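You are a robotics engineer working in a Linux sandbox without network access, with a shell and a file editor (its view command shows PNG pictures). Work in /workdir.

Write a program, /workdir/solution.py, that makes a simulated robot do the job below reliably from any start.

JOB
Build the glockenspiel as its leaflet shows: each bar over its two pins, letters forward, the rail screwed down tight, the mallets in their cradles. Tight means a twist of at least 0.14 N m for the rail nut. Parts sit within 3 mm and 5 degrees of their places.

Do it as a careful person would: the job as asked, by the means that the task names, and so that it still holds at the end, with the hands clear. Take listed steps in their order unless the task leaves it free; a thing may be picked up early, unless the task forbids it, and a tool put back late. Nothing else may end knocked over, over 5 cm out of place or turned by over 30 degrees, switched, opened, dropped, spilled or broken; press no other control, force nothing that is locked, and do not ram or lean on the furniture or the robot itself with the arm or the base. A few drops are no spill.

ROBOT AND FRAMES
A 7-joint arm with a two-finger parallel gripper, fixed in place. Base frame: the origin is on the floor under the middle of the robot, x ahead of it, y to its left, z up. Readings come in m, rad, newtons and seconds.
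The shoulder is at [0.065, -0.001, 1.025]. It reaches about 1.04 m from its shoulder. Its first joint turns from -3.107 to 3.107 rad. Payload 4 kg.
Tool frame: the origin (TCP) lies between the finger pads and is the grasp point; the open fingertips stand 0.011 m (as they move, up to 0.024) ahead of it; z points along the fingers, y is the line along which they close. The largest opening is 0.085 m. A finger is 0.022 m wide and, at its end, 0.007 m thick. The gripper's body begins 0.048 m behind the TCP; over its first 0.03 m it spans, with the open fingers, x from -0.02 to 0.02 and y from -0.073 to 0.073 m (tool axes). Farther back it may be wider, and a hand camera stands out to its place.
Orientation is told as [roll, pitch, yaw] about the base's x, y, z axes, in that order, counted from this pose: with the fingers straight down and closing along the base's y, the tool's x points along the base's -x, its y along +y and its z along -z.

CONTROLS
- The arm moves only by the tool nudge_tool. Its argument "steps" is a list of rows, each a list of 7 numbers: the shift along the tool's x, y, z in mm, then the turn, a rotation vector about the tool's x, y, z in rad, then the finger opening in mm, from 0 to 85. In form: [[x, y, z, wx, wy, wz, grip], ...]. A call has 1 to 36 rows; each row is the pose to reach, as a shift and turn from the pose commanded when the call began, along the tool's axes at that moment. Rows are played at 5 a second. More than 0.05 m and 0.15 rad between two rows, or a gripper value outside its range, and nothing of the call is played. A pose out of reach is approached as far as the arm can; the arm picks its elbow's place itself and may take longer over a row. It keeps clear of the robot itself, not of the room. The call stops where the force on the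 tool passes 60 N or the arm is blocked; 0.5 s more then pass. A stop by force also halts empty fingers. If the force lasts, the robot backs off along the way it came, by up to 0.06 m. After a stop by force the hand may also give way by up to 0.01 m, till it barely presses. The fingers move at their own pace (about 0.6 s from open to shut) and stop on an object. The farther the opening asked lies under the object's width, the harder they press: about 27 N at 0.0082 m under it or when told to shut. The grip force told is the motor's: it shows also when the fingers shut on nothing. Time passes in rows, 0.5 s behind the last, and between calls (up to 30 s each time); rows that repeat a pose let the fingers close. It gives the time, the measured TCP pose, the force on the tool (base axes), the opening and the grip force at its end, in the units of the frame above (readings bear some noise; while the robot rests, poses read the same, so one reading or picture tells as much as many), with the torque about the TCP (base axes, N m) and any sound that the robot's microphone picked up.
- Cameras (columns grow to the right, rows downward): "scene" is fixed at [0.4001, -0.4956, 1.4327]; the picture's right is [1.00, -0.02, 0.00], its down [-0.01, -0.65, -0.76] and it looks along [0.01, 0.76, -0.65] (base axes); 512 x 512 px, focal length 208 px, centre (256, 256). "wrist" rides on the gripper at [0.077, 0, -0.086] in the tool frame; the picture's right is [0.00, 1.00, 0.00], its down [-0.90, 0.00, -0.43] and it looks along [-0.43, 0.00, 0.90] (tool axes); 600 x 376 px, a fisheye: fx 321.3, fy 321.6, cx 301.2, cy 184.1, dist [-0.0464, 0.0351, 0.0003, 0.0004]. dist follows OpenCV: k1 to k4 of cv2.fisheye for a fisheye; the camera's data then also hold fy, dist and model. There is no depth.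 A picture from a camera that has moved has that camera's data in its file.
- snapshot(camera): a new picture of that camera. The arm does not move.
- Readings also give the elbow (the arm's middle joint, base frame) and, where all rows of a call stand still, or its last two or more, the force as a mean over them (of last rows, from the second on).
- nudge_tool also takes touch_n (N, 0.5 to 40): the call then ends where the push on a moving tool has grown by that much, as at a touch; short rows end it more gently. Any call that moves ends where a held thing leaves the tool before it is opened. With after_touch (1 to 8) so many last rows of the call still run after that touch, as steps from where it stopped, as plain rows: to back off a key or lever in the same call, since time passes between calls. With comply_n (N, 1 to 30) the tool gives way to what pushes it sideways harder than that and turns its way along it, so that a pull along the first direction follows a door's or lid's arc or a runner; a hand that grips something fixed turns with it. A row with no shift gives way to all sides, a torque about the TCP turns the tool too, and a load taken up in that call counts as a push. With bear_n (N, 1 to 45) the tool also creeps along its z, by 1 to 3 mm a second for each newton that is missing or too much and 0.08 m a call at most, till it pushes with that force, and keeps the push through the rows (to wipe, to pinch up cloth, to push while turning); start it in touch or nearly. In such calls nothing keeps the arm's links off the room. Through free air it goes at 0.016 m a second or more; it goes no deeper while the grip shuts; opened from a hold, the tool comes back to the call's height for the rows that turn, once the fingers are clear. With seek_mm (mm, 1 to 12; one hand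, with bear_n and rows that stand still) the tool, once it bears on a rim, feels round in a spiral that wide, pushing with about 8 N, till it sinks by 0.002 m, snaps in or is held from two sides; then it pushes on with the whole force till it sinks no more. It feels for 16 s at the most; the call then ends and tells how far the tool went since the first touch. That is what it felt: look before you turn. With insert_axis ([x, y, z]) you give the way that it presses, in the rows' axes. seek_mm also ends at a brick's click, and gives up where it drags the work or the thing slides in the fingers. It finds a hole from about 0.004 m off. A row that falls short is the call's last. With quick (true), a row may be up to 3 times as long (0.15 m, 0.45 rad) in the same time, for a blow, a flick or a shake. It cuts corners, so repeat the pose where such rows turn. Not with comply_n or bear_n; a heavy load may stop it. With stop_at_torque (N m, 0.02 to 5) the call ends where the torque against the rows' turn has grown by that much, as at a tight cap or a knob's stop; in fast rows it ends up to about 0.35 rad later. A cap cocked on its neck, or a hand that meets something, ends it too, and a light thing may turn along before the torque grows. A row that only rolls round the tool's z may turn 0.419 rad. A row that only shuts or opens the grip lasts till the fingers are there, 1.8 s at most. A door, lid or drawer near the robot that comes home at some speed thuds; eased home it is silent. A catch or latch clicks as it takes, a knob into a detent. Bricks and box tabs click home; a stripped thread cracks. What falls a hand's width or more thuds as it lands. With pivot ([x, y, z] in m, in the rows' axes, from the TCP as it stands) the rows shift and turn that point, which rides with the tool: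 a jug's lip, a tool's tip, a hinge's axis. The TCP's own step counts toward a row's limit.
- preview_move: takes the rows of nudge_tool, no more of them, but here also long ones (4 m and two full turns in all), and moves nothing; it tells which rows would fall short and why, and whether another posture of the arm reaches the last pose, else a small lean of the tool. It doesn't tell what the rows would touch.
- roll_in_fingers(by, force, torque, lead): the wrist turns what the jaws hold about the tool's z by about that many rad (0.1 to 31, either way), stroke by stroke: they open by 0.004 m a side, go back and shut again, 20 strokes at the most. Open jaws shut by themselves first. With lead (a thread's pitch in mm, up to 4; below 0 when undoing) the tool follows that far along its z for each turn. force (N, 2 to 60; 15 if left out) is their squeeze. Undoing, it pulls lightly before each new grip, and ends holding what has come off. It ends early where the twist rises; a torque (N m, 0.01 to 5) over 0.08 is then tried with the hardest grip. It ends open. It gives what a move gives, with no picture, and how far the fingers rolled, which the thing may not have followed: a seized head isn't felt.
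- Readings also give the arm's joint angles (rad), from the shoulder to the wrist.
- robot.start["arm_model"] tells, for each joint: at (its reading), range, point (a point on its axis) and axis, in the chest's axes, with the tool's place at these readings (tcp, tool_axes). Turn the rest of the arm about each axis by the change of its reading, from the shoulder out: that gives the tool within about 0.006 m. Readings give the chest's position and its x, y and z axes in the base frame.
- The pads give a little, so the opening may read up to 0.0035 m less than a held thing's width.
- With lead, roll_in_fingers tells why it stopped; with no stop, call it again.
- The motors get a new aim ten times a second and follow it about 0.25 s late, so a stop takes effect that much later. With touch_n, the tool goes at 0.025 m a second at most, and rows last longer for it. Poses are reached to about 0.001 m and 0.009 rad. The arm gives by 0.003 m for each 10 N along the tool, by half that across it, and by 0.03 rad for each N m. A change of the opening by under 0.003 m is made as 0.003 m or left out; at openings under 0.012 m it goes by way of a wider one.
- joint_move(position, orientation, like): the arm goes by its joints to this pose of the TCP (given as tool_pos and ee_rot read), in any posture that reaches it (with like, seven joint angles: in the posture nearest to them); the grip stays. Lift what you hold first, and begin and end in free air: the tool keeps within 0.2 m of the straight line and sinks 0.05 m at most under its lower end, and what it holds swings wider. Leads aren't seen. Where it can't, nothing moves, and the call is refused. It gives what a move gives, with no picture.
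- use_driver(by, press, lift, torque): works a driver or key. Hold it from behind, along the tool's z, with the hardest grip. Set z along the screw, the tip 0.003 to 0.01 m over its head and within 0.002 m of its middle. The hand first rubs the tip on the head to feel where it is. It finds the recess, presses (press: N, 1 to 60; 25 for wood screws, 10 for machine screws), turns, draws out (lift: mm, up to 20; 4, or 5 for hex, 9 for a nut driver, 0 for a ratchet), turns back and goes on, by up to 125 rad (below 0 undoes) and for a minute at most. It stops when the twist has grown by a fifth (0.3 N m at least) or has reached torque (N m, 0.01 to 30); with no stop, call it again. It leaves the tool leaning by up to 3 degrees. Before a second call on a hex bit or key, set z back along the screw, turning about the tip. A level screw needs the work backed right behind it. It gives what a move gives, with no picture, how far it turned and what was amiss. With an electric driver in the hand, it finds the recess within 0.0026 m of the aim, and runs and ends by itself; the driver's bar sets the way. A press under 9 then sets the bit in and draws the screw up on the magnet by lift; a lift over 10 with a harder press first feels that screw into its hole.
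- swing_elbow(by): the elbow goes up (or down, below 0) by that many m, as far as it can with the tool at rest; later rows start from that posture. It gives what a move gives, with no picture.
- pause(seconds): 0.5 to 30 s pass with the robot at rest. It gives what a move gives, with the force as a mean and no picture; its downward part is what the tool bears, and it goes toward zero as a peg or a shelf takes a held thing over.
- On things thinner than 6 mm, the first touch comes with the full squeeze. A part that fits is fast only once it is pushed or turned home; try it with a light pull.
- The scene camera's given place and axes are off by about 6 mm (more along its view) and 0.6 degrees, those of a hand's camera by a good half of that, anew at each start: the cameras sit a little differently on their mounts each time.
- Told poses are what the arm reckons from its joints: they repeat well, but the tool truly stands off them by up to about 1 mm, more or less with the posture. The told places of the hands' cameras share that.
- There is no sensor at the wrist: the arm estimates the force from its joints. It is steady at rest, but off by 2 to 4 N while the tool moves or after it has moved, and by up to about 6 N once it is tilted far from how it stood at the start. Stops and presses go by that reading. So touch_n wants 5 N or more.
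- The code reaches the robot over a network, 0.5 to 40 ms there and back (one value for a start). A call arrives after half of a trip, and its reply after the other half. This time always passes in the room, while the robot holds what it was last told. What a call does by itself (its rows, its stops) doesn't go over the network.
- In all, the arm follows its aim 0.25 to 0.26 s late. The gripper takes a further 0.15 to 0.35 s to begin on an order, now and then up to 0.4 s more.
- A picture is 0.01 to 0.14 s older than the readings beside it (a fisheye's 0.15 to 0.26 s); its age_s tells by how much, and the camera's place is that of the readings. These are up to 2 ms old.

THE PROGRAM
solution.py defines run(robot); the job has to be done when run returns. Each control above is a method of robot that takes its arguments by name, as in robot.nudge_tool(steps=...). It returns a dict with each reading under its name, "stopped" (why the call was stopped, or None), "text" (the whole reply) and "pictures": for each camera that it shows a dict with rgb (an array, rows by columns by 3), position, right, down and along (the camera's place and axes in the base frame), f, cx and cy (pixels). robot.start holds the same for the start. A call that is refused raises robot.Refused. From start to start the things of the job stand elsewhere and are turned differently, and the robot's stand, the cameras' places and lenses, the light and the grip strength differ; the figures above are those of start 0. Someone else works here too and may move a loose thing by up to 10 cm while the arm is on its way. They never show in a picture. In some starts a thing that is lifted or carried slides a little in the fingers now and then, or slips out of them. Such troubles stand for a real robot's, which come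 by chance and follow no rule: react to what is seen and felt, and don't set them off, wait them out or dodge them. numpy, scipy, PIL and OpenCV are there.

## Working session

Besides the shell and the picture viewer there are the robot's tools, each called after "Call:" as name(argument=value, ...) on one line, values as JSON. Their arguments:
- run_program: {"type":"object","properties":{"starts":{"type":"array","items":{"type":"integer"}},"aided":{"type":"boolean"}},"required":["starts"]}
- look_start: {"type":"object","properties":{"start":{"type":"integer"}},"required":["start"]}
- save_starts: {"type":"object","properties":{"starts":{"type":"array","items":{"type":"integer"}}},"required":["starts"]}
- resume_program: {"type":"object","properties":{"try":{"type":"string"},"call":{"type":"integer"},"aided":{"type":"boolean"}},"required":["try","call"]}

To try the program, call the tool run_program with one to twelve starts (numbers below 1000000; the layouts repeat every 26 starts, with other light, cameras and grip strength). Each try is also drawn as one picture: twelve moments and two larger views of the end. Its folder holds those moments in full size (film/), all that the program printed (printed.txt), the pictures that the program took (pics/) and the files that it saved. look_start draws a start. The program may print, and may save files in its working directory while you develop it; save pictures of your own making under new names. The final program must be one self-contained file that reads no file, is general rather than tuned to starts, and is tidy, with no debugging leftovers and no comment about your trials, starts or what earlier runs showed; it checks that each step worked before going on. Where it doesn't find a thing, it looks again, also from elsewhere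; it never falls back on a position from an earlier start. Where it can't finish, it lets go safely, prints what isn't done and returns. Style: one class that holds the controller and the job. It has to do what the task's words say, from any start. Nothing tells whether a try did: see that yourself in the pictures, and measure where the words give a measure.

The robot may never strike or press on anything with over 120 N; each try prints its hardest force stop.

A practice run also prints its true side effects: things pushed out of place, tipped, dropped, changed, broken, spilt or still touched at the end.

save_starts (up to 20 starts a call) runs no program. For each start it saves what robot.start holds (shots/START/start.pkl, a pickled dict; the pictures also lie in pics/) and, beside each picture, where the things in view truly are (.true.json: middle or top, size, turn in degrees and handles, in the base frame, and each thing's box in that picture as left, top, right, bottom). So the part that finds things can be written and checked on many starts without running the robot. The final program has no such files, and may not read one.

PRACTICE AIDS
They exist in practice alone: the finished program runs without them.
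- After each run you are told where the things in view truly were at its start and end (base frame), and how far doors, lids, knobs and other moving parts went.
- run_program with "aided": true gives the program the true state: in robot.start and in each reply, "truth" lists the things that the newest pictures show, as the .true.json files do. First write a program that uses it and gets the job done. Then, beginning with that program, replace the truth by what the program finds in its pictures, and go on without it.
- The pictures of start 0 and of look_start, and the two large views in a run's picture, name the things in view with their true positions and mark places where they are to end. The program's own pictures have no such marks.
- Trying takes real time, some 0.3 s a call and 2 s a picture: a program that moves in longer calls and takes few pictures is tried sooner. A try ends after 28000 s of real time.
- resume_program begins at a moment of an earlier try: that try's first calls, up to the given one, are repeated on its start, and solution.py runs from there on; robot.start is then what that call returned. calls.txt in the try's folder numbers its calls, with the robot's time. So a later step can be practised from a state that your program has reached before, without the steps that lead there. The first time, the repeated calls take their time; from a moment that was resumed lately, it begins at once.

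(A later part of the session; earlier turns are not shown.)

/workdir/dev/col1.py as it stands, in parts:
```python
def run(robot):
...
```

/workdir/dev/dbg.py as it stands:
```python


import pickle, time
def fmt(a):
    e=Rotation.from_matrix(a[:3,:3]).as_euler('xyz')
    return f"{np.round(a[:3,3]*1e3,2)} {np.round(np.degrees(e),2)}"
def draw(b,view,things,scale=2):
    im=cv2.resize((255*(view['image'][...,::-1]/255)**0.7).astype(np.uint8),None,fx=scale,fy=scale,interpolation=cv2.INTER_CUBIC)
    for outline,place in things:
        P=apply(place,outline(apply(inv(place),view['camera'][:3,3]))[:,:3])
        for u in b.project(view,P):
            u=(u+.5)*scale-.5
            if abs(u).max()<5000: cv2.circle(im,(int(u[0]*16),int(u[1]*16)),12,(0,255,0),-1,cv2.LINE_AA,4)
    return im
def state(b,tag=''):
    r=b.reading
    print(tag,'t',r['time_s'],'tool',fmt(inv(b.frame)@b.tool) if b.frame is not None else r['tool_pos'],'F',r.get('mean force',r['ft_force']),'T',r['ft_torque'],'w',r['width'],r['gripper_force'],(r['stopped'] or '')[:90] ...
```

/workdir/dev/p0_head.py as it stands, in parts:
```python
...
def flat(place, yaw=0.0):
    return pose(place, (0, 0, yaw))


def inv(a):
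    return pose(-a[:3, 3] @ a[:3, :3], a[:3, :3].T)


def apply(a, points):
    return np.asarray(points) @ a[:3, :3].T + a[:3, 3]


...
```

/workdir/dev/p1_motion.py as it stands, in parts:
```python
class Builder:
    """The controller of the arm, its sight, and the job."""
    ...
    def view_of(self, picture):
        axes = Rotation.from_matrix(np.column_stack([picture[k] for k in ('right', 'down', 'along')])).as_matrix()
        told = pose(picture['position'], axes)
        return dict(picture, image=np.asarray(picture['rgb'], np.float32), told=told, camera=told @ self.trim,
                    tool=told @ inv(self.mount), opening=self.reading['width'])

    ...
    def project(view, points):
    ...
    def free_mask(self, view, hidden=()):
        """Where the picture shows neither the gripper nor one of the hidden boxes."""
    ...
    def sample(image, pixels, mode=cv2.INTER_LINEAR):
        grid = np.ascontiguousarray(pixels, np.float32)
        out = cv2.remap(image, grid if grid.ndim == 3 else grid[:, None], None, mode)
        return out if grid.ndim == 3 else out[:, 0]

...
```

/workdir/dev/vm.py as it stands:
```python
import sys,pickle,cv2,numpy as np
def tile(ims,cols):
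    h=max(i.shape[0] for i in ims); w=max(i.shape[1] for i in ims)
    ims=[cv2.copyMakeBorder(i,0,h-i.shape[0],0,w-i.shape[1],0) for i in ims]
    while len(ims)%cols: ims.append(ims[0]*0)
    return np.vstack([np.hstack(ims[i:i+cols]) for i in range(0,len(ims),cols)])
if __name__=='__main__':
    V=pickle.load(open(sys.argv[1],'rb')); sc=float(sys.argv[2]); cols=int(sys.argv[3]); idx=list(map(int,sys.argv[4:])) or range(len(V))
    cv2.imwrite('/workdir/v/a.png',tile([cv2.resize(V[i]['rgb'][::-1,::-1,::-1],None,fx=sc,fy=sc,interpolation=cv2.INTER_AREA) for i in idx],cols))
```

Call:
run_program(starts=[8,9,20,22,12,23,13,21,16,5], aided=true)

```text
start 8: the program ran to its end; ended at 43 s after 29 calls; force stops 0; side effects: none; picture: runs/016_start8/film.png
truly, at the start (base frame, m): glockenspiel frame middle [0.655, 0.303, 0.756], turned -49.0 degrees; tone bar middle [0.381, 0.425, 0.742], turned -45.0 degrees; tone bar middle [0.835, -0.029, 0.742], turned -45.0 degrees; tone bar middle [0.725, 0.081, 0.742], turned -45.0 degrees; tone bar middle [0.308, 0.498, 0.742], turned -45.0 degrees; tone bar middle [0.762, 0.044, 0.742], turned -45.0 degrees; tone bar middle [0.418, 0.388, 0.742], turned -45.0 degrees; tone bar middle [0.798, 0.008, 0.742], turned -45.0 degrees; tone bar middle [0.344, 0.462, 0.742], turned -45.0 degrees; keeper rail middle [0.491, 0.171, 0.729], turned -47.0 degrees; mallet middle [0.493, 0.568, 0.744], turned -45.0 degrees; mallet middle [0.91, 0.151, 0.744], turned -45.0 degrees; rail nut middle [0.267, 0.511, 0.731], turned -71.0 degrees; c six piano key middle [0.157, 0.676, 0.794], turned to -0.0 degrees (shut 0.0, open 3.0); b five piano key middle [0.135, 0.684, 0.794], turned to -0.0 degrees (shut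 0.0, open 3.0); a five piano key middle [0.118, 0.702, 0.794], turned to -0.0 degrees (shut 0.0, open 3.0)
truly, at the end (base frame, m): glockenspiel frame middle [0.655, 0.303, 0.756], turned -49.0 degrees; tone bar middle [0.381, 0.425, 0.742], turned -45.0 degrees; tone bar middle [0.835, -0.029, 0.742], turned -45.0 degrees; tone bar middle [0.725, 0.081, 0.742], turned -45.0 degrees; tone bar middle [0.308, 0.498, 0.742], turned -45.0 degrees; tone bar middle [0.762, 0.044, 0.742], turned -45.0 degrees; tone bar middle [0.418, 0.388, 0.742], turned -45.0 degrees; tone bar middle [0.798, 0.008, 0.742], turned -45.0 degrees; tone bar middle [0.344, 0.462, 0.742], turned -45.0 degrees; keeper rail middle [0.491, 0.171, 0.729], turned -47.0 degrees; mallet middle [0.493, 0.568, 0.744], turned -45.0 degrees; mallet middle [0.91, 0.151, 0.744], turned -45.0 degrees; rail nut middle [0.267, 0.511, 0.731], turned -71.0 degrees; rail nut middle [0.904, -0.034, 0.731], turned -125.0 degrees; parts rest middle [0.822, 0.068, 0.738], turned -45.0 degrees; patch lead middle [1.019, -0.058, 0.728]
truly, parts that move: c six piano key turns from 0 (shut) to 3 (open) degrees: -0 at the start, -0 to -0 on the way, -0 at the end; b five piano key turns from 0 (shut) to 3 (open) degrees: -0 at the start, -0 to -0 on the way, -0 at the end; a five piano key turns from 0 (shut) to 3 (open) degrees: -0 at the start, -0 to -0 on the way, -0 at the end

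start 9: the program ran to its end; ended at 45 s after 29 calls; force stops 0; side effects: none; picture: runs/016_start9/film.png
truly, at the start (base frame, m): glockenspiel frame middle [0.612, 0.251, 0.756], turned -45.0 degrees; tone bar middle [0.334, 0.39, 0.742], turned -48.0 degrees; tone bar middle [0.785, -0.091, 0.742], turned -48.0 degrees; tone bar middle [0.681, 0.025, 0.742], turned -48.0 degrees; tone bar middle [0.264, 0.467, 0.742], turned -48.0 degrees; tone bar middle [0.716, -0.014, 0.742], turned -48.0 degrees; tone bar middle [0.369, 0.352, 0.742], turned -48.0 degrees; tone bar middle [0.751, -0.053, 0.742], turned -48.0 degrees; tone bar middle [0.299, 0.429, 0.742], turned -48.0 degrees; keeper rail middle [0.484, 0.145, 0.729], turned -43.0 degrees; mallet middle [0.452, 0.528, 0.744], turned -48.0 degrees; mallet middle [0.871, 0.084, 0.744], turned -48.0 degrees; rail nut middle [0.453, 0.126, 0.731], turned 131.0 degrees; parts rest middle [0.361, 0.45, 0.738], turned -48.0 degrees; c six piano key middle [0.121, 0.64, 0.794], turned to -0.0 degrees (shut 0.0, open 3.0); b five piano key middle [0.099, 0.649, 0.794], turned to -0.0 degrees (shut 0.0, open 3.0)
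truly, at the end (base frame, m): glockenspiel frame middle [0.612, 0.251, 0.756], turned -45.0 degrees; tone bar middle [0.785, -0.091, 0.742], turned -48.0 degrees; tone bar middle [0.681, 0.025, 0.742], turned -48.0 degrees; tone bar middle [0.716, -0.014, 0.742], turned -48.0 degrees; tone bar middle [0.369, 0.352, 0.742], turned -48.0 degrees; tone bar middle [0.751, -0.053, 0.742], turned -48.0 degrees; keeper rail middle [0.484, 0.145, 0.729], turned -43.0 degrees; mallet middle [0.871, 0.084, 0.744], turned -48.0 degrees; rail nut middle [0.845, 0.054, 0.736], turned -66.0 degrees; parts rest middle [0.778, 0.007, 0.738], turned -48.0 degrees; patch lead middle [1.044, -0.033, 0.728]; patch lead middle [0.984, -0.093, 0.728]; patch lead middle [0.924, -0.153, 0.728]; patch lead middle [0.863, -0.214, 0.728]; patch plug middle [1.109, -0.125, 0.731], turned 66.0 degrees; patch plug middle [1.076, -0.159, 0.731], turned 64.0 degrees
truly, parts that move: c six piano key turns from 0 (shut) to 3 (open) degrees: -0 at the start, -0 to -0 on the way, -0 at the end; b five piano key turns from 0 (shut) to 3 (open) degrees: -0 at the start, -0 to -0 on the way, -0 at the end; a sharp five piano key turns from 0 (shut) to 3 (open) degrees: -0 at the start, -0 to -0 on the way, -0 at the end

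start 20: the program ran to its end; ended at 45 s after 29 calls; force stops 0; side effects: none; picture: runs/016_start20/film.png
truly, at the start (base frame, m): glockenspiel frame middle [0.557, 0.355, 0.756], turned -50.0 degrees; tone bar middle [0.289, 0.479, 0.742], turned -42.0 degrees; tone bar middle [0.774, 0.041, 0.742], turned -46.0 degrees; tone bar middle [0.665, 0.152, 0.742], turned -46.0 degrees; tone bar middle [0.212, 0.549, 0.742], turned -42.0 degrees; tone bar middle [0.701, 0.115, 0.742], turned -46.0 degrees; tone bar middle [0.328, 0.444, 0.742], turned -42.0 degrees; tone bar middle [0.738, 0.078, 0.742], turned -46.0 degrees; tone bar middle [0.251, 0.514, 0.742], turned -42.0 degrees; keeper rail middle [0.422, 0.235, 0.729], turned -45.0 degrees; mallet middle [0.394, 0.627, 0.744], turned -42.0 degrees; mallet middle [0.851, 0.22, 0.744], turned -46.0 degrees; rail nut middle [0.529, 0.67, 0.731], turned -74.0 degrees; parts rest middle [0.31, 0.541, 0.738], turned -42.0 degrees
truly, at the end (base frame, m): glockenspiel frame middle [0.557, 0.355, 0.756], turned -50.0 degrees; tone bar middle [0.289, 0.479, 0.742], turned -42.0 degrees; tone bar middle [0.774, 0.041, 0.742], turned -46.0 degrees; tone bar middle [0.665, 0.152, 0.742], turned -46.0 degrees; tone bar middle [0.212, 0.549, 0.742], turned -42.0 degrees; tone bar middle [0.701, 0.115, 0.742], turned -46.0 degrees; tone bar middle [0.328, 0.444, 0.742], turned -42.0 degrees; tone bar middle [0.738, 0.078, 0.742], turned -46.0 degrees; tone bar middle [0.251, 0.514, 0.742], turned -42.0 degrees; keeper rail middle [0.422, 0.235, 0.729], turned -45.0 degrees; mallet middle [0.394, 0.627, 0.744], turned -42.0 degrees; mallet middle [0.851, 0.22, 0.744], turned -46.0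 degrees; parts rest middle [0.762, 0.139, 0.738], turned -46.0 degrees; patch lead middle [0.949, 0.013, 0.728]; patch lead middle [0.888, -0.047, 0.728]; patch lead middle [1.009, 0.073, 0.728]
truly, parts that move: a sharp five piano key turns from 0 (shut) to 3 (open) degrees: -0 at the start, -0 to -0 on the way, -0 at the end; c six piano key turns from 0 (shut) to 3 (open) degrees: -0 at the start, -0 to -0 on the way, -0 at the end; b five piano key turns from 0 (shut) to 3 (open) degrees: -0 at the start, -0 to -0 on the way, -0 at the end

start 22: the program ran to its end; ended at 46 s after 29 calls; force stops 0; side effects: none; picture: runs/016_start22/film.png
truly, at the start (base frame, m): glockenspiel frame middle [0.564, 0.282, 0.756], turned -47.0 degrees; tone bar middle [0.283, 0.404, 0.742], turned -44.0 degrees; tone bar middle [0.775, -0.049, 0.742], turned -39.0 degrees; tone bar middle [0.653, 0.049, 0.742], turned -39.0 degrees; tone bar middle [0.208, 0.476, 0.742], turned -44.0 degrees; tone bar middle [0.694, 0.016, 0.742], turned -39.0 degrees; tone bar middle [0.321, 0.367, 0.742], turned -44.0 degrees; tone bar middle [0.734, -0.017, 0.742], turned -39.0 degrees; tone bar middle [0.246, 0.44, 0.742], turned -44.0 degrees; keeper rail middle [0.434, 0.191, 0.729], turned -49.0 degrees; mallet middle [0.393, 0.549, 0.744], turned -44.0 degrees; mallet middle [0.83, 0.138, 0.744], turned -39.0 degrees; rail nut middle [0.495, 0.639, 0.731], turned -30.0 degrees; parts rest middle [0.306, 0.465, 0.738], turned -44.0 degrees
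truly, at the end (base frame, m): glockenspiel frame middle [0.564, 0.282, 0.756], turned -47.0 degrees; tone bar middle [0.283, 0.404, 0.742], turned -44.0 degrees; tone bar middle [0.775, -0.049, 0.742], turned -39.0 degrees; tone bar middle [0.653, 0.049, 0.742], turned -39.0 degrees; tone bar middle [0.208, 0.476, 0.742], turned -44.0 degrees; tone bar middle [0.694, 0.016, 0.742], turned -39.0 degrees; tone bar middle [0.321, 0.367, 0.742], turned -44.0 degrees; tone bar middle [0.734, -0.017, 0.742], turned -39.0 degrees; tone bar middle [0.246, 0.44, 0.742], turned -44.0 degrees; keeper rail middle [0.434, 0.191, 0.729], turned -49.0 degrees; mallet middle [0.393, 0.549, 0.744], turned -44.0 degrees; mallet middle [0.83, 0.138, 0.744], turned -39.0 degrees; rail nut middle [0.787, 0.049, 0.736], turned -97.0 degrees; parts rest middle [0.752, 0.046, 0.738], turned -39.0 degrees; patch lead middle [0.949, -0.058, 0.728]; patch lead middle [1.009, 0.002, 0.728]
truly, parts that move: c six piano key turns from 0 (shut) to 3 (open) degrees: -0 at the start, -0 to -0 on the way, -0 at the end; b five piano key turns from 0 (shut) to 3 (open) degrees: -0 at the start, -0 to -0 on the way, -0 at the end; a sharp five piano key turns from 0 (shut) to 3 (open) degrees: -0 at the start, -0 to -0 on the way, -0 at the end

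start 12: the program ran to its end; ended at 44 s after 29 calls; force stops 0; side effects: none; picture: runs/016_start12/film.png
truly, at the start (base frame, m): glockenspiel frame middle [0.587, 0.164, 0.756], turned -43.0 degrees; tone bar middle [0.363, 0.321, 0.742], turned -45.0 degrees; tone bar middle [0.797, -0.16, 0.742], turned -47.0 degrees; tone bar middle [0.691, -0.046, 0.742], turned -47.0 degrees; tone bar middle [0.289, 0.395, 0.742], turned -45.0 degrees; tone bar middle [0.727, -0.084, 0.742], turned -47.0 degrees; tone bar middle [0.399, 0.285, 0.742], turned -45.0 degrees; tone bar middle [0.762, -0.122, 0.742], turned -47.0 degrees; tone bar middle [0.326, 0.358, 0.742], turned -45.0 degrees; keeper rail middle [0.482, 0.057, 0.729], turned -48.0 degrees; mallet middle [0.475, 0.465, 0.744], turned -45.0 degrees; mallet middle [0.88, 0.017, 0.744], turned -47.0 degrees; rail nut middle [0.536, 0.525, 0.731], turned 53.0 degrees; rail nut middle [0.888, -0.113, 0.735], turned 94.0 degrees
truly, at the end (base frame, m): glockenspiel frame middle [0.587, 0.164, 0.756], turned -43.0 degrees; tone bar middle [0.363, 0.321, 0.742], turned -45.0 degrees; tone bar middle [0.797, -0.16, 0.742], turned -47.0 degrees; tone bar middle [0.691, -0.046, 0.742], turned -47.0 degrees; tone bar middle [0.289, 0.395, 0.742], turned -45.0 degrees; tone bar middle [0.727, -0.084, 0.742], turned -47.0 degrees; tone bar middle [0.399, 0.285, 0.742], turned -45.0 degrees; tone bar middle [0.762, -0.122, 0.742], turned -47.0 degrees; tone bar middle [0.326, 0.358, 0.742], turned -45.0 degrees; keeper rail middle [0.482, 0.057, 0.729], turned -48.0 degrees; mallet middle [0.88, 0.017, 0.744], turned -47.0 degrees; rail nut middle [0.888, -0.113, 0.735], turned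 94.0 degrees; parts rest middle [0.788, -0.062, 0.738], turned -47.0 degrees; patch lead middle [0.984, -0.164, 0.728]; patch lead middle [1.044, -0.104, 0.728]; patch lead middle [0.924, -0.224, 0.728]
truly, parts that move: c six piano key turns from 0 (shut) to 3 (open) degrees: -0 at the start, -0 to -0 on the way, -0 at the end; a sharp five piano key turns from 0 (shut) to 3 (open) degrees: -0 at the start, -0 to -0 on the way, -0 at the end

start 23: the program ran to its end; ended at 46 s after 29 calls; force stops 0; side effects: none; picture: runs/016_start23/film.png
truly, at the start (base frame, m): glockenspiel frame middle [0.551, 0.361, 0.756], turned -40.0 degrees; tone bar middle [0.292, 0.482, 0.742], turned -44.0 degrees; tone bar middle [0.795, 0.031, 0.742], turned -41.0 degrees; tone bar middle [0.677, 0.133, 0.742], turned -41.0 degrees; tone bar middle [0.217, 0.554, 0.742], turned -44.0 degrees; tone bar middle [0.717, 0.099, 0.742], turned -41.0 degrees; tone bar middle [0.329, 0.446, 0.742], turned -44.0 degrees; tone bar middle [0.756, 0.065, 0.742], turned -41.0 degrees; tone bar middle [0.255, 0.518, 0.742], turned -44.0 degrees; keeper rail middle [0.424, 0.242, 0.729], turned -48.0 degrees; mallet middle [0.402, 0.627, 0.744], turned -44.0 degrees; mallet middle [0.857, 0.216, 0.744], turned -41.0 degrees; rail nut middle [0.335, 0.621, 0.736], turned 72.0 degrees; rail nut middle [0.959, 0.361, 0.731], turned 34.0 degrees; parts rest middle [0.315, 0.543, 0.738], turned -44.0 degrees; glockenspiel leaflet middle [0.717, 0.572, 0.858], turned -43.0 degrees
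truly, at the end (base frame, m): glockenspiel frame middle [0.551, 0.361, 0.756], turned -40.0 degrees; tone bar middle [0.292, 0.482, 0.742], turned -44.0 degrees; tone bar middle [0.795, 0.031, 0.742], turned -41.0 degrees; tone bar middle [0.677, 0.133, 0.742], turned -41.0 degrees; tone bar middle [0.217, 0.554, 0.742], turned -44.0 degrees; tone bar middle [0.717, 0.099, 0.742], turned -41.0 degrees; tone bar middle [0.329, 0.446, 0.742], turned -44.0 degrees; tone bar middle [0.756, 0.065, 0.742], turned -41.0 degrees; tone bar middle [0.255, 0.518, 0.742], turned -44.0 degrees; keeper rail middle [0.424, 0.242, 0.729], turned -48.0 degrees; mallet middle [0.402, 0.627, 0.744], turned -44.0 degrees; mallet middle [0.857, 0.216, 0.744], turned -41.0 degrees; rail nut middle [0.959, 0.361, 0.731], turned 34.0 degrees; parts rest middle [0.775, 0.127, 0.738], turned -41.0 degrees; patch lead middle [1.009, 0.073, 0.728]; patch lead middle [0.949, 0.013, 0.728]
truly, parts that move: c six piano key turns from 0 (shut) to 3 (open) degrees: -0 at the start, -0 to -0 on the way, -0 at the end; b five piano key turns from 0 (shut) to 3 (open) degrees: -0 at the start, -0 to -0 on the way, -0 at the end; a sharp five piano key turns from 0 (shut) to 3 (open) degrees: -0 at the start, -0 to -0 on the way, -0 at the end

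start 13: the program ran to its end; ended at 46 s after 29 calls; force stops 0; side effects: none; picture: runs/016_start13/film.png
truly, at the start (base frame, m): glockenspiel frame middle [0.581, 0.23, 0.756], turned -48.0 degrees; tone bar middle [0.31, 0.354, 0.742], turned -45.0 degrees; tone bar middle [0.778, -0.122, 0.742], turned -37.0 degrees; tone bar middle [0.653, -0.029, 0.742], turned -37.0 degrees; tone bar middle [0.237, 0.428, 0.742], turned -45.0 degrees; tone bar middle [0.694, -0.06, 0.742], turned -37.0 degrees; tone bar middle [0.347, 0.317, 0.742], turned -45.0 degrees; tone bar middle [0.736, -0.091, 0.742], turned -37.0 degrees; tone bar middle [0.274, 0.391, 0.742], turned -45.0 degrees; keeper rail middle [0.434, 0.083, 0.729], turned -50.0 degrees; mallet middle [0.422, 0.498, 0.744], turned -45.0 degrees; mallet middle [0.826, 0.067, 0.744], turned -37.0 degrees; rail nut middle [0.465, 0.549, 0.731], turned -92.0 degrees; rail nut middle [0.976, 0.057, 0.731], turned -172.0 degrees; parts rest middle [0.335, 0.415, 0.738], turned -45.0 degrees; glockenspiel leaflet middle [0.746, 0.396, 0.858], turned -46.0 degrees
truly, at the end (base frame, m): glockenspiel frame middle [0.581, 0.23, 0.756], turned -48.0 degrees; tone bar middle [0.31, 0.354, 0.742], turned -45.0 degrees; tone bar middle [0.778, -0.122, 0.742], turned -37.0 degrees; tone bar middle [0.653, -0.029, 0.742], turned -37.0 degrees; tone bar middle [0.237, 0.428, 0.742], turned -45.0 degrees; tone bar middle [0.694, -0.06, 0.742], turned -37.0 degrees; tone bar middle [0.347, 0.317, 0.742], turned -45.0 degrees; tone bar middle [0.736, -0.091, 0.742], turned -37.0 degrees; tone bar middle [0.274, 0.391, 0.742], turned -45.0 degrees; keeper rail middle [0.434, 0.083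, 0.729], turned -50.0 degrees; mallet middle [0.422, 0.498, 0.744], turned -45.0 degrees; mallet middle [0.826, 0.067, 0.744], turned -37.0 degrees; rail nut middle [0.465, 0.549, 0.731], turned -92.0 degrees; rail nut middle [0.976, 0.057, 0.731], turned -172.0 degrees; parts rest middle [0.751, -0.028, 0.738], turned -37.0 degrees; patch lead middle [0.949, -0.128, 0.728]
truly, parts that move: c six piano key turns from 0 (shut) to 3 (open) degrees: -0 at the start, -0 to -0 on the way, -0 at the end; b five piano key turns from 0 (shut) to 3 (open) degrees: -0 at the start, -0 to -0 on the way, -0 at the end; a sharp five piano key turns from 0 (shut) to 3 (open) degrees: -0 at the start, -0 to -0 on the way, -0 at the end

start 21: the program ran to its end; ended at 48 s after 29 calls; force stops 0; side effects: none; picture: runs/016_start21/film.png
truly, at the start (base frame, m): glockenspiel frame middle [0.563, 0.285, 0.756], turned -42.0 degrees; tone bar middle [0.306, 0.444, 0.742], turned -44.0 degrees; tone bar middle [0.833, -0.012, 0.742], turned -46.0 degrees; tone bar middle [0.725, 0.099, 0.742], turned -46.0 degrees; tone bar middle [0.232, 0.517, 0.742], turned -44.0 degrees; tone bar middle [0.761, 0.062, 0.742], turned -46.0 degrees; tone bar middle [0.344, 0.408, 0.742], turned -44.0 degrees; tone bar middle [0.797, 0.025, 0.742], turned -46.0 degrees; tone bar middle [0.269, 0.481, 0.742], turned -44.0 degrees; keeper rail middle [0.473, 0.147, 0.729], turned -44.0 degrees; mallet middle [0.416, 0.589, 0.744], turned -44.0 degrees; mallet middle [0.911, 0.167, 0.744], turned -46.0 degrees; rail nut middle [0.436, 0.436, 0.731], turned -13.0 degrees; rail nut middle [0.794, 0.261, 0.731], turned -153.0 degrees; parts rest middle [0.33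, 0.506, 0.738], turned -44.0 degrees
truly, at the end (base frame, m): glockenspiel frame middle [0.563, 0.285, 0.756], turned -42.0 degrees; tone bar middle [0.306, 0.444, 0.742], turned -44.0 degrees; tone bar middle [0.833, -0.012, 0.742], turned -46.0 degrees; tone bar middle [0.725, 0.099, 0.742], turned -46.0 degrees; tone bar middle [0.232, 0.517, 0.742], turned -44.0 degrees; tone bar middle [0.761, 0.062, 0.742], turned -46.0 degrees; tone bar middle [0.344, 0.408, 0.742], turned -44.0 degrees; tone bar middle [0.797, 0.025, 0.742], turned -46.0 degrees; tone bar middle [0.269, 0.481, 0.742], turned -44.0 degrees; keeper rail middle [0.473, 0.147, 0.729], turned -44.0 degrees; mallet middle [0.416, 0.589, 0.744], turned -44.0 degrees; mallet middle [0.911, 0.167, 0.744], turned -46.0 degrees; rail nut middle [0.436, 0.436, 0.731], turned -13.0 degrees; rail nut middle [0.794, 0.261, 0.731], turned -153.0 degrees; parts rest middle [0.822, 0.085, 0.738], turned -46.0 degrees; patch lead middle [1.009, 0.002, 0.728]
truly, parts that move: c six piano key turns from 0 (shut) to 3 (open) degrees: -0 at the start, -0 to -0 on the way, -0 at the end

start 16: the program ran to its end; ended at 45 s after 29 calls; force stops 0; side effects: none; picture: runs/016_start16/film.png
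truly, at the start (base frame, m): glockenspiel frame middle [0.644, 0.369, 0.756], turned -44.0 degrees; tone bar middle [0.39, 0.521, 0.742], turned -46.0 degrees; tone bar middle [0.855, 0.016, 0.742], turned -43.0 degrees; tone bar middle [0.741, 0.123, 0.742], turned -43.0 degrees; tone bar middle [0.318, 0.596, 0.742], turned -46.0 degrees; tone bar middle [0.779, 0.087, 0.742], turned -43.0 degrees; tone bar middle [0.426, 0.483, 0.742], turned -46.0 degrees; tone bar middle [0.817, 0.052, 0.742], turned -43.0 degrees; tone bar middle [0.354, 0.558, 0.742], turned -46.0 degrees; keeper rail middle [0.527, 0.207, 0.729], turned -48.0 degrees; mallet middle [0.504, 0.662, 0.744], turned -46.0 degrees; mallet middle [0.924, 0.198, 0.744], turned -43.0 degrees; rail nut middle [0.492, 0.558, 0.736], turned -128.0 degrees; rail nut middle [0.558, 0.255, 0.731], turned 65.0 degrees; parts rest middle [0.415, 0.581, 0.738], turned -46.0 degrees
truly, at the end (base frame, m): glockenspiel frame middle [0.644, 0.369, 0.756], turned -44.0 degrees; tone bar middle [0.39, 0.521, 0.742], turned -46.0 degrees; tone bar middle [0.855, 0.016, 0.742], turned -43.0 degrees; tone bar middle [0.741, 0.123, 0.742], turned -43.0 degrees; tone bar middle [0.318, 0.596, 0.742], turned -46.0 degrees; tone bar middle [0.779, 0.087, 0.742], turned -43.0 degrees; tone bar middle [0.426, 0.483, 0.742], turned -46.0 degrees; tone bar middle [0.817, 0.052, 0.742], turned -43.0 degrees; tone bar middle [0.354, 0.558, 0.742], turned -46.0 degrees; keeper rail middle [0.527, 0.207, 0.729], turned -48.0 degrees; mallet middle [0.504, 0.662, 0.744], turned -46.0 degrees; mallet middle [0.924, 0.198, 0.744], turned -43.0 degrees; parts rest middle [0.839, 0.113, 0.738], turned -43.0 degrees; patch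 lead middle [1.079, 0.073, 0.728]; patch lead middle [1.019, 0.013, 0.728]; patch lead middle [0.959, -0.047, 0.728]
truly, parts that move: b five piano key turns from 0 (shut) to 3 (open) degrees: -0 at the start, -0 to -0 on the way, -0 at the end; c six piano key turns from 0 (shut) to 3 (open) degrees: -0 at the start, -0 to -0 on the way, -0 at the end; a sharp five piano key turns from 0 (shut) to 3 (open) degrees: -0 at the start, -0 to -0 on the way, -0 at the end

start 5: the program ran to its end; ended at 45 s after 29 calls; force stops 0; side effects: none; picture: runs/016_start5/film.png
truly, at the start (base frame, m): glockenspiel frame middle [0.559, 0.364, 0.756], turned -45.0 degrees; tone bar middle [0.298, 0.502, 0.742], turned -47.0 degrees; tone bar middle [0.815, 0.044, 0.742], turned -46.0 degrees; tone bar middle [0.706, 0.156, 0.742], turned -46.0 degrees; tone bar middle [0.226, 0.578, 0.742], turned -47.0 degrees; tone bar middle [0.743, 0.119, 0.742], turned -46.0 degrees; tone bar middle [0.333, 0.464, 0.742], turned -47.0 degrees; tone bar middle [0.779, 0.082, 0.742], turned -46.0 degrees; tone bar middle [0.262, 0.54, 0.742], turned -47.0 degrees; keeper rail middle [0.427, 0.262, 0.729], turned 130.0 degrees; mallet middle [0.413, 0.643, 0.744], turned -47.0 degrees; mallet middle [0.893, 0.223, 0.744], turned -46.0 degrees; rail nut middle [0.315, 0.679, 0.736], turned 71.0 degrees; rail nut middle [0.772, 0.298, 0.731], turned 154.0 degrees; parts rest middle [0.804, 0.142, 0.738], turned -46.0 degrees
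truly, at the end (base frame, m): glockenspiel frame middle [0.559, 0.364, 0.756], turned -45.0 degrees; tone bar middle [0.298, 0.502, 0.742], turned -47.0 degrees; tone bar middle [0.815, 0.044, 0.742], turned -46.0 degrees; tone bar middle [0.706, 0.156, 0.742], turned -46.0 degrees; tone bar middle [0.226, 0.578, 0.742], turned -47.0 degrees; tone bar middle [0.743, 0.119, 0.742], turned -46.0 degrees; tone bar middle [0.333, 0.464, 0.742], turned -47.0 degrees; tone bar middle [0.779, 0.082, 0.742], turned -46.0 degrees; tone bar middle [0.262, 0.54, 0.742], turned -47.0 degrees; keeper rail middle [0.427, 0.262, 0.729], turned 130.0 degrees; mallet middle [0.413, 0.643, 0.744], turned -47.0 degrees; mallet middle [0.893, 0.223, 0.744], turned -46.0 degrees; rail nut middle [0.772, 0.298, 0.731], turned 154.0 degrees; parts rest middle [0.804, 0.142, 0.738], turned -46.0 degrees; patch lead middle [0.949, 0.013, 0.728]; patch lead middle [1.009, 0.073, 0.728]
truly, parts that move: a sharp five piano key turns from 0 (shut) to 3 (open) degrees: -0 at the start, -0 to -0 on the way, -0 at the end; c six piano key turns from 0 (shut) to 3 (open) degrees: -0 at the start, -0 to -0 on the way, -0 at the end
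```

```bash
cd /workdir/dev && cat > off.py <<'EOF'
import pickle,glob,sys,time,cv2,numpy as np
import importlib.util
def module(files):
    src=''.join(open('/workdir/dev/'+f).read() for f in files); open('/tmp/sol_off.py','w').write(src)
    spec=importlib.util.spec_from_file_location('sol_off','/tmp/sol_off.py'); m=importlib.util.module_from_spec(spec); spec.loader.exec_module(m); return m
class Dummy: pass
def load(m,run):
    V=pickle.load(open(run+'/views.pkl','rb')); s=int(run.split('start')[-1])
    r=Dummy(); r.start=pickle.load(open(f'/workdir/shots/{s%26}/start.pkl','rb')); b=m.Builder(r)
    T={}
    for v in V:
        v['image']=v['rgb'].astype(np.float32)
        for t in v['truth'] or []: T[(t['name'],tuple(t['centre']))]=t
    return s,b,V,list(T.values())
RUNS=sorted(glob.glob('/workdir/runs/01[56]_start*'),key=lambda r:int(r.split('start')[-1]))
EOF
python3 - <<'EOF'
from off import *
from vm import tile
ims=[]
for r in RUNS:
    V=pickle.load(open(r+'/views.pkl','rb'))
    im=cv2.resize(V[1]['rgb'][...,::-1],None,fx=0.6,fy=0.6,interpolation=cv2.INTER_AREA); cv2.putText(im,r[-7:],(5,215),0,0.5,(0,255,255)); ims.append(im)
cv2.imwrite('/workdir/v/a.png',tile(ims,4))
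EOF
```

```text
(no output)
```

View /workdir/v/a.png

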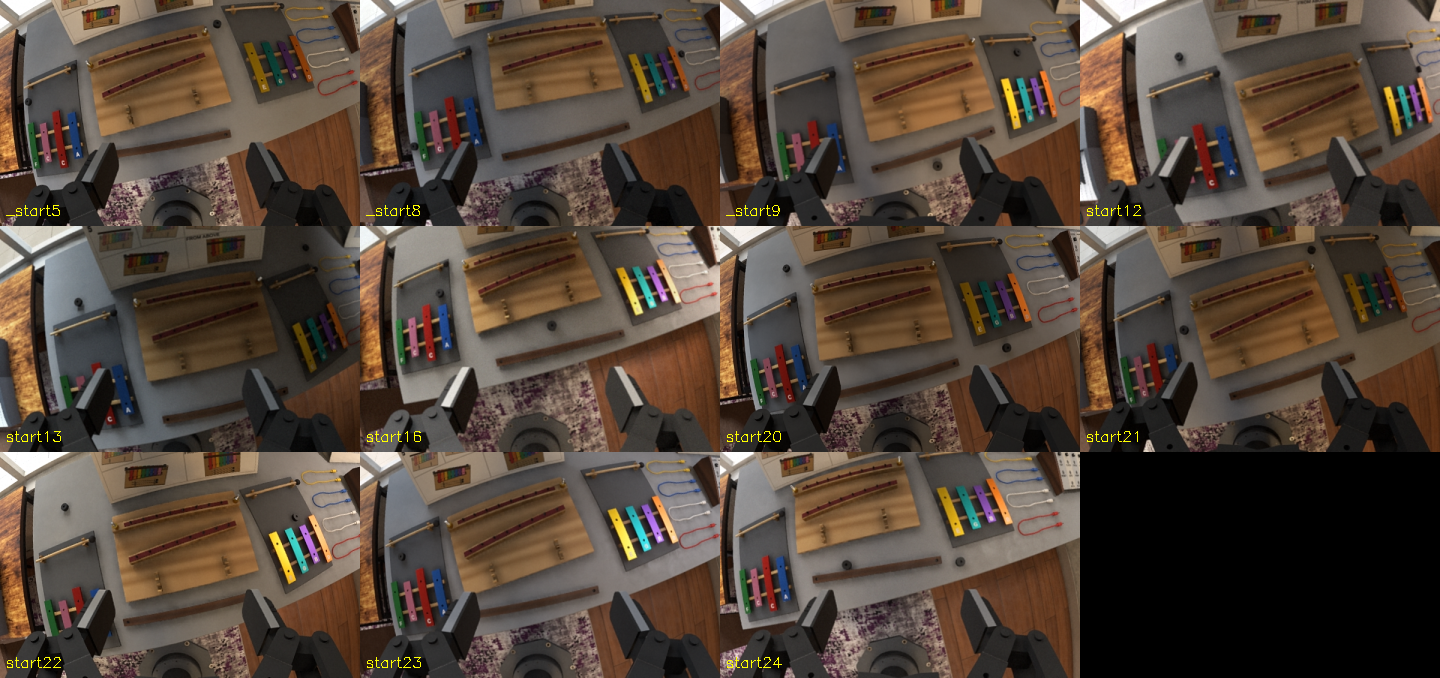

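```bash
cd /workdir/dev && python3 - <<'EOF'
from off import *
m=module(['p0_head.py','p1_motion.py','dbg.py'])
for s in range(26):
    r=Dummy(); r.start=pickle.load(open(f'/workdir/shots/{s}/start.pkl','rb')); b=m.Builder(r)
    p=r.start['pictures']['wrist']; v=b.view_of(p)
    print(s,m.fmt(m.inv(b.tool)@v['told']),r.start['width'],round(p['f'],1),round(p['cx'],1),round(p['cy'],1),np.round(p['dist'],3)) if s in (0,1,2,3,5,12,13,16,20) else 0
EOF
```

```text
0 [ 76.6   0.  -86.7] [-2.552e+01 -8.000e-02  8.997e+01] 0.0853 321.3 301.2 184.1 [-0.046  0.035  0.     0.   ]
1 [ 7.67e+01 -3.00e-02 -8.68e+01] [-2.555e+01 -5.000e-02  9.006e+01] 0.0851 321.3 301.2 184.1 [-0.046  0.035  0.     0.   ]
2 [ 76.8  -0.1 -86.4] [-2.554e+01  4.000e-02  9.004e+01] 0.0853 321.3 301.2 184.1 [-0.046  0.035  0.     0.   ]
3 [ 76.9   0.2 -86.7] [-2.546e+01  4.000e-02  8.995e+01] 0.0852 321.3 301.2 184.1 [-0.046  0.035  0.     0.   ]
5 [ 7.70e+01 -5.00e-02 -8.68e+01] [-2.554e+01 -2.000e-02  8.992e+01] 0.0853 321.3 301.2 184.1 [-0.046  0.035  0.     0.   ]
12 [ 76.63   0.35 -86.85] [-2.549e+01  1.000e-02  8.990e+01] 0.0853 321.3 301.2 184.1 [-0.046  0.035  0.     0.   ]
13 [ 76.84   0.17 -86.83] [-2.55e+01 -4.00e-02  9.00e+01] 0.0852 321.3 301.2 184.1 [-0.046  0.035  0.     0.   ]
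16 [ 76.7   -0.25 -86.9 ] [-2.549e+01 -6.000e-02  8.993e+01] 0.0851 321.3 301.2 184.1 [-0.046  0.035  0.     0.   ]
20 [ 7.69e+01  5.00e-02 -8.66e+01] [-2.550e+01  2.000e-02  8.996e+01] 0.0852 321.3 301.2 184.1 [-0.046  0.035  0.     0.   ]
```

```bash
cd /workdir/dev && python3 - <<'EOF'
from off import *
from vm import tile
m=module(['p0_head.py','p1_motion.py','dbg.py'])
ims=[]
for r in RUNS:
    s,b,V,T=load(m,r)
    if s not in (5,12,16,13): continue
    v=V[4]; im=(255*(v['rgb'][...,::-1]/255)**0.6).astype(np.uint8).copy(); mask=b.free_mask(v)
    c,_=cv2.findContours(mask,cv2.RETR_LIST,cv2.CHAIN_APPROX_NONE); cv2.drawContours(im,c,-1,(0,255,0),1)
    ims.append(im[180:]); print(s,v['opening'])
cv2.imwrite('/workdir/v/a.png',tile(ims,2))
EOF
```

```text
5 0.0853
12 0.0853
13 0.0852
16 0.0851
```

View /workdir/v/a.png

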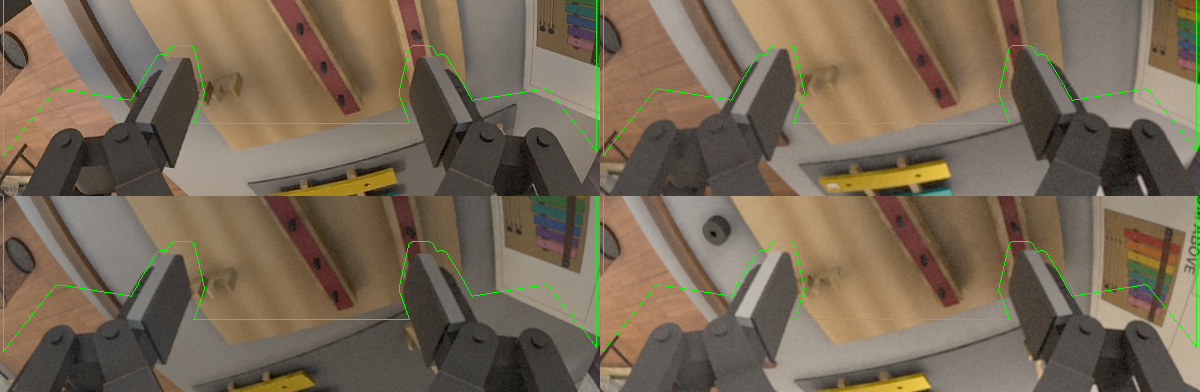

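```bash
cd /workdir/dev && python3 - <<'EOF'
from off import *
import colorsys,collections
m=module(['p0_head.py','p1_motion.py','dbg.py'])
S=collections.defaultdict(list)
for r in RUNS:
    s,b,V,T=load(m,r)
    for v in V:
        mask=b.free_mask(v)
        def add(name,t,pts):
            P=m.apply(m.flat(t['centre'],np.radians(t['yaw'])),np.array(pts)*1e-3); u=b.project(v,P)
            d=P.mean(0)-v['camera'][:3,3]
            if np.hypot(*d[:2])>1.6*abs(d[2]) or not b.sample(mask,u,cv2.INTER_NEAREST).all(): return
            c=np.median(b.sample(v['image'],u),0); h,sa,va=colorsys.rgb_to_hsv(*c); S[name].append(((h*360+20)%360-20,sa,va,s))
        for t in T:
            if t['name']=='tone bar': add('bar%.3f'%t['size'][1],t,[(x,y,2.5) for x in (-5,5) for y in (-15,0,15)])
            if t['name']=='keeper rail': add('rail',t,[(x,0,4) for x in (-100,-50,0,50,100)]); add('table',t,[(x,25,-4) for x in (-100,-50,0,50,100)])
            if t['name']=='glockenspiel frame': add('plate',t,[(x,-70,-19) for x in (-40,-20,0,20,40)]); add('felt',t,[(x,67.5,1) for x in (-62,-31,0,31,62)])
            if t['name']=='rail nut': add('nut',t,[(6*np.cos(a),6*np.sin(a),6) for a in range(6)])
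            if t['name']=='mallet': add('shaft',t,[(x,0,3) for x in (-50,-25,0,25,50)]); add('mat',t,[(x,-25,-14) for x in (-50,-25,0,25,50)]); add('head',t,[(x,0,3) for x in (92,94,96)])
for k in sorted(S):
    a=np.array(S[k]); print(k,len(a),*[np.round(np.percentile(a[:,i],[0,5,50,95,100]),2 if i==1 else 0) for i in range(3)])
EOF
```

```text
bar0.106 53 [-20. -18. -12. 338. 340.] [0.38 0.42 0.45 0.48 0.5 ] [108. 110. 142. 190. 213.]
bar0.109 66 [271. 272. 281. 303. 314.] [0.37 0.46 0.52 0.6  0.61] [ 34.  38.  88. 220. 248.]
bar0.116 57 [215. 215. 217. 219. 219.] [0.67 0.69 0.75 0.78 0.81] [ 57.  66.  97. 145. 186.]
bar0.123 68 [159. 163. 175. 180. 183.] [0.56 0.65 0.78 0.87 0.9 ] [ 33.  39.  85. 194. 239.]
bar0.130 38 [121. 122. 126. 130. 130.] [0.55 0.56 0.6  0.62 0.63] [ 58.  65.  82. 114. 134.]
bar0.134 73 [39. 39. 44. 50. 60.] [0.29 0.68 0.92 0.98 0.99] [ 75.  85. 155. 255. 255.]
bar0.142 39 [22. 23. 25. 37. 50.] [0.2  0.47 0.88 0.97 0.99] [ 72.  89. 153. 254. 255.]
bar0.150 52 [2. 3. 4. 5. 5.] [0.77 0.81 0.86 0.91 0.92] [ 82.  90. 121. 167. 194.]
felt 75 [-4. -1.  7. 26. 30.] [0.5  0.53 0.66 0.75 0.79] [ 33.  40.  60. 102. 121.]
head 108 [ -7.   7.  26.  49. 331.] [0.06 0.1  0.26 0.53 0.83] [ 13.  18.  30.  53. 171.]
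mat 102 [-12.  10.  31. 327. 338.] [0.01 0.02 0.1  0.25 0.35] [ 25.  37.  69.  91. 101.]
nut 116 [-19.   9.  29. 282. 337.] [0.   0.01 0.16 0.37 0.53] [  9.  16.  41.  77. 112.]
plate 104 [27. 28. 30. 32. 33.] [0.46 0.52 0.58 0.64 0.67] [ 74.  88. 121. 159. 180.]
rail 22 [20. 21. 22. 27. 28.] [0.4  0.41 0.49 0.57 0.6 ] [ 44.  47.  62.  87. 103.]
shaft 81 [21. 28. 31. 38. 43.] [0.08 0.27 0.42 0.55 0.64] [ 43.  51. 118. 183. 201.]
table 31 [10. 18. 28. 37. 39.] [0.03 0.06 0.14 0.24 0.27] [ 77.  85. 105. 132. 139.]
```

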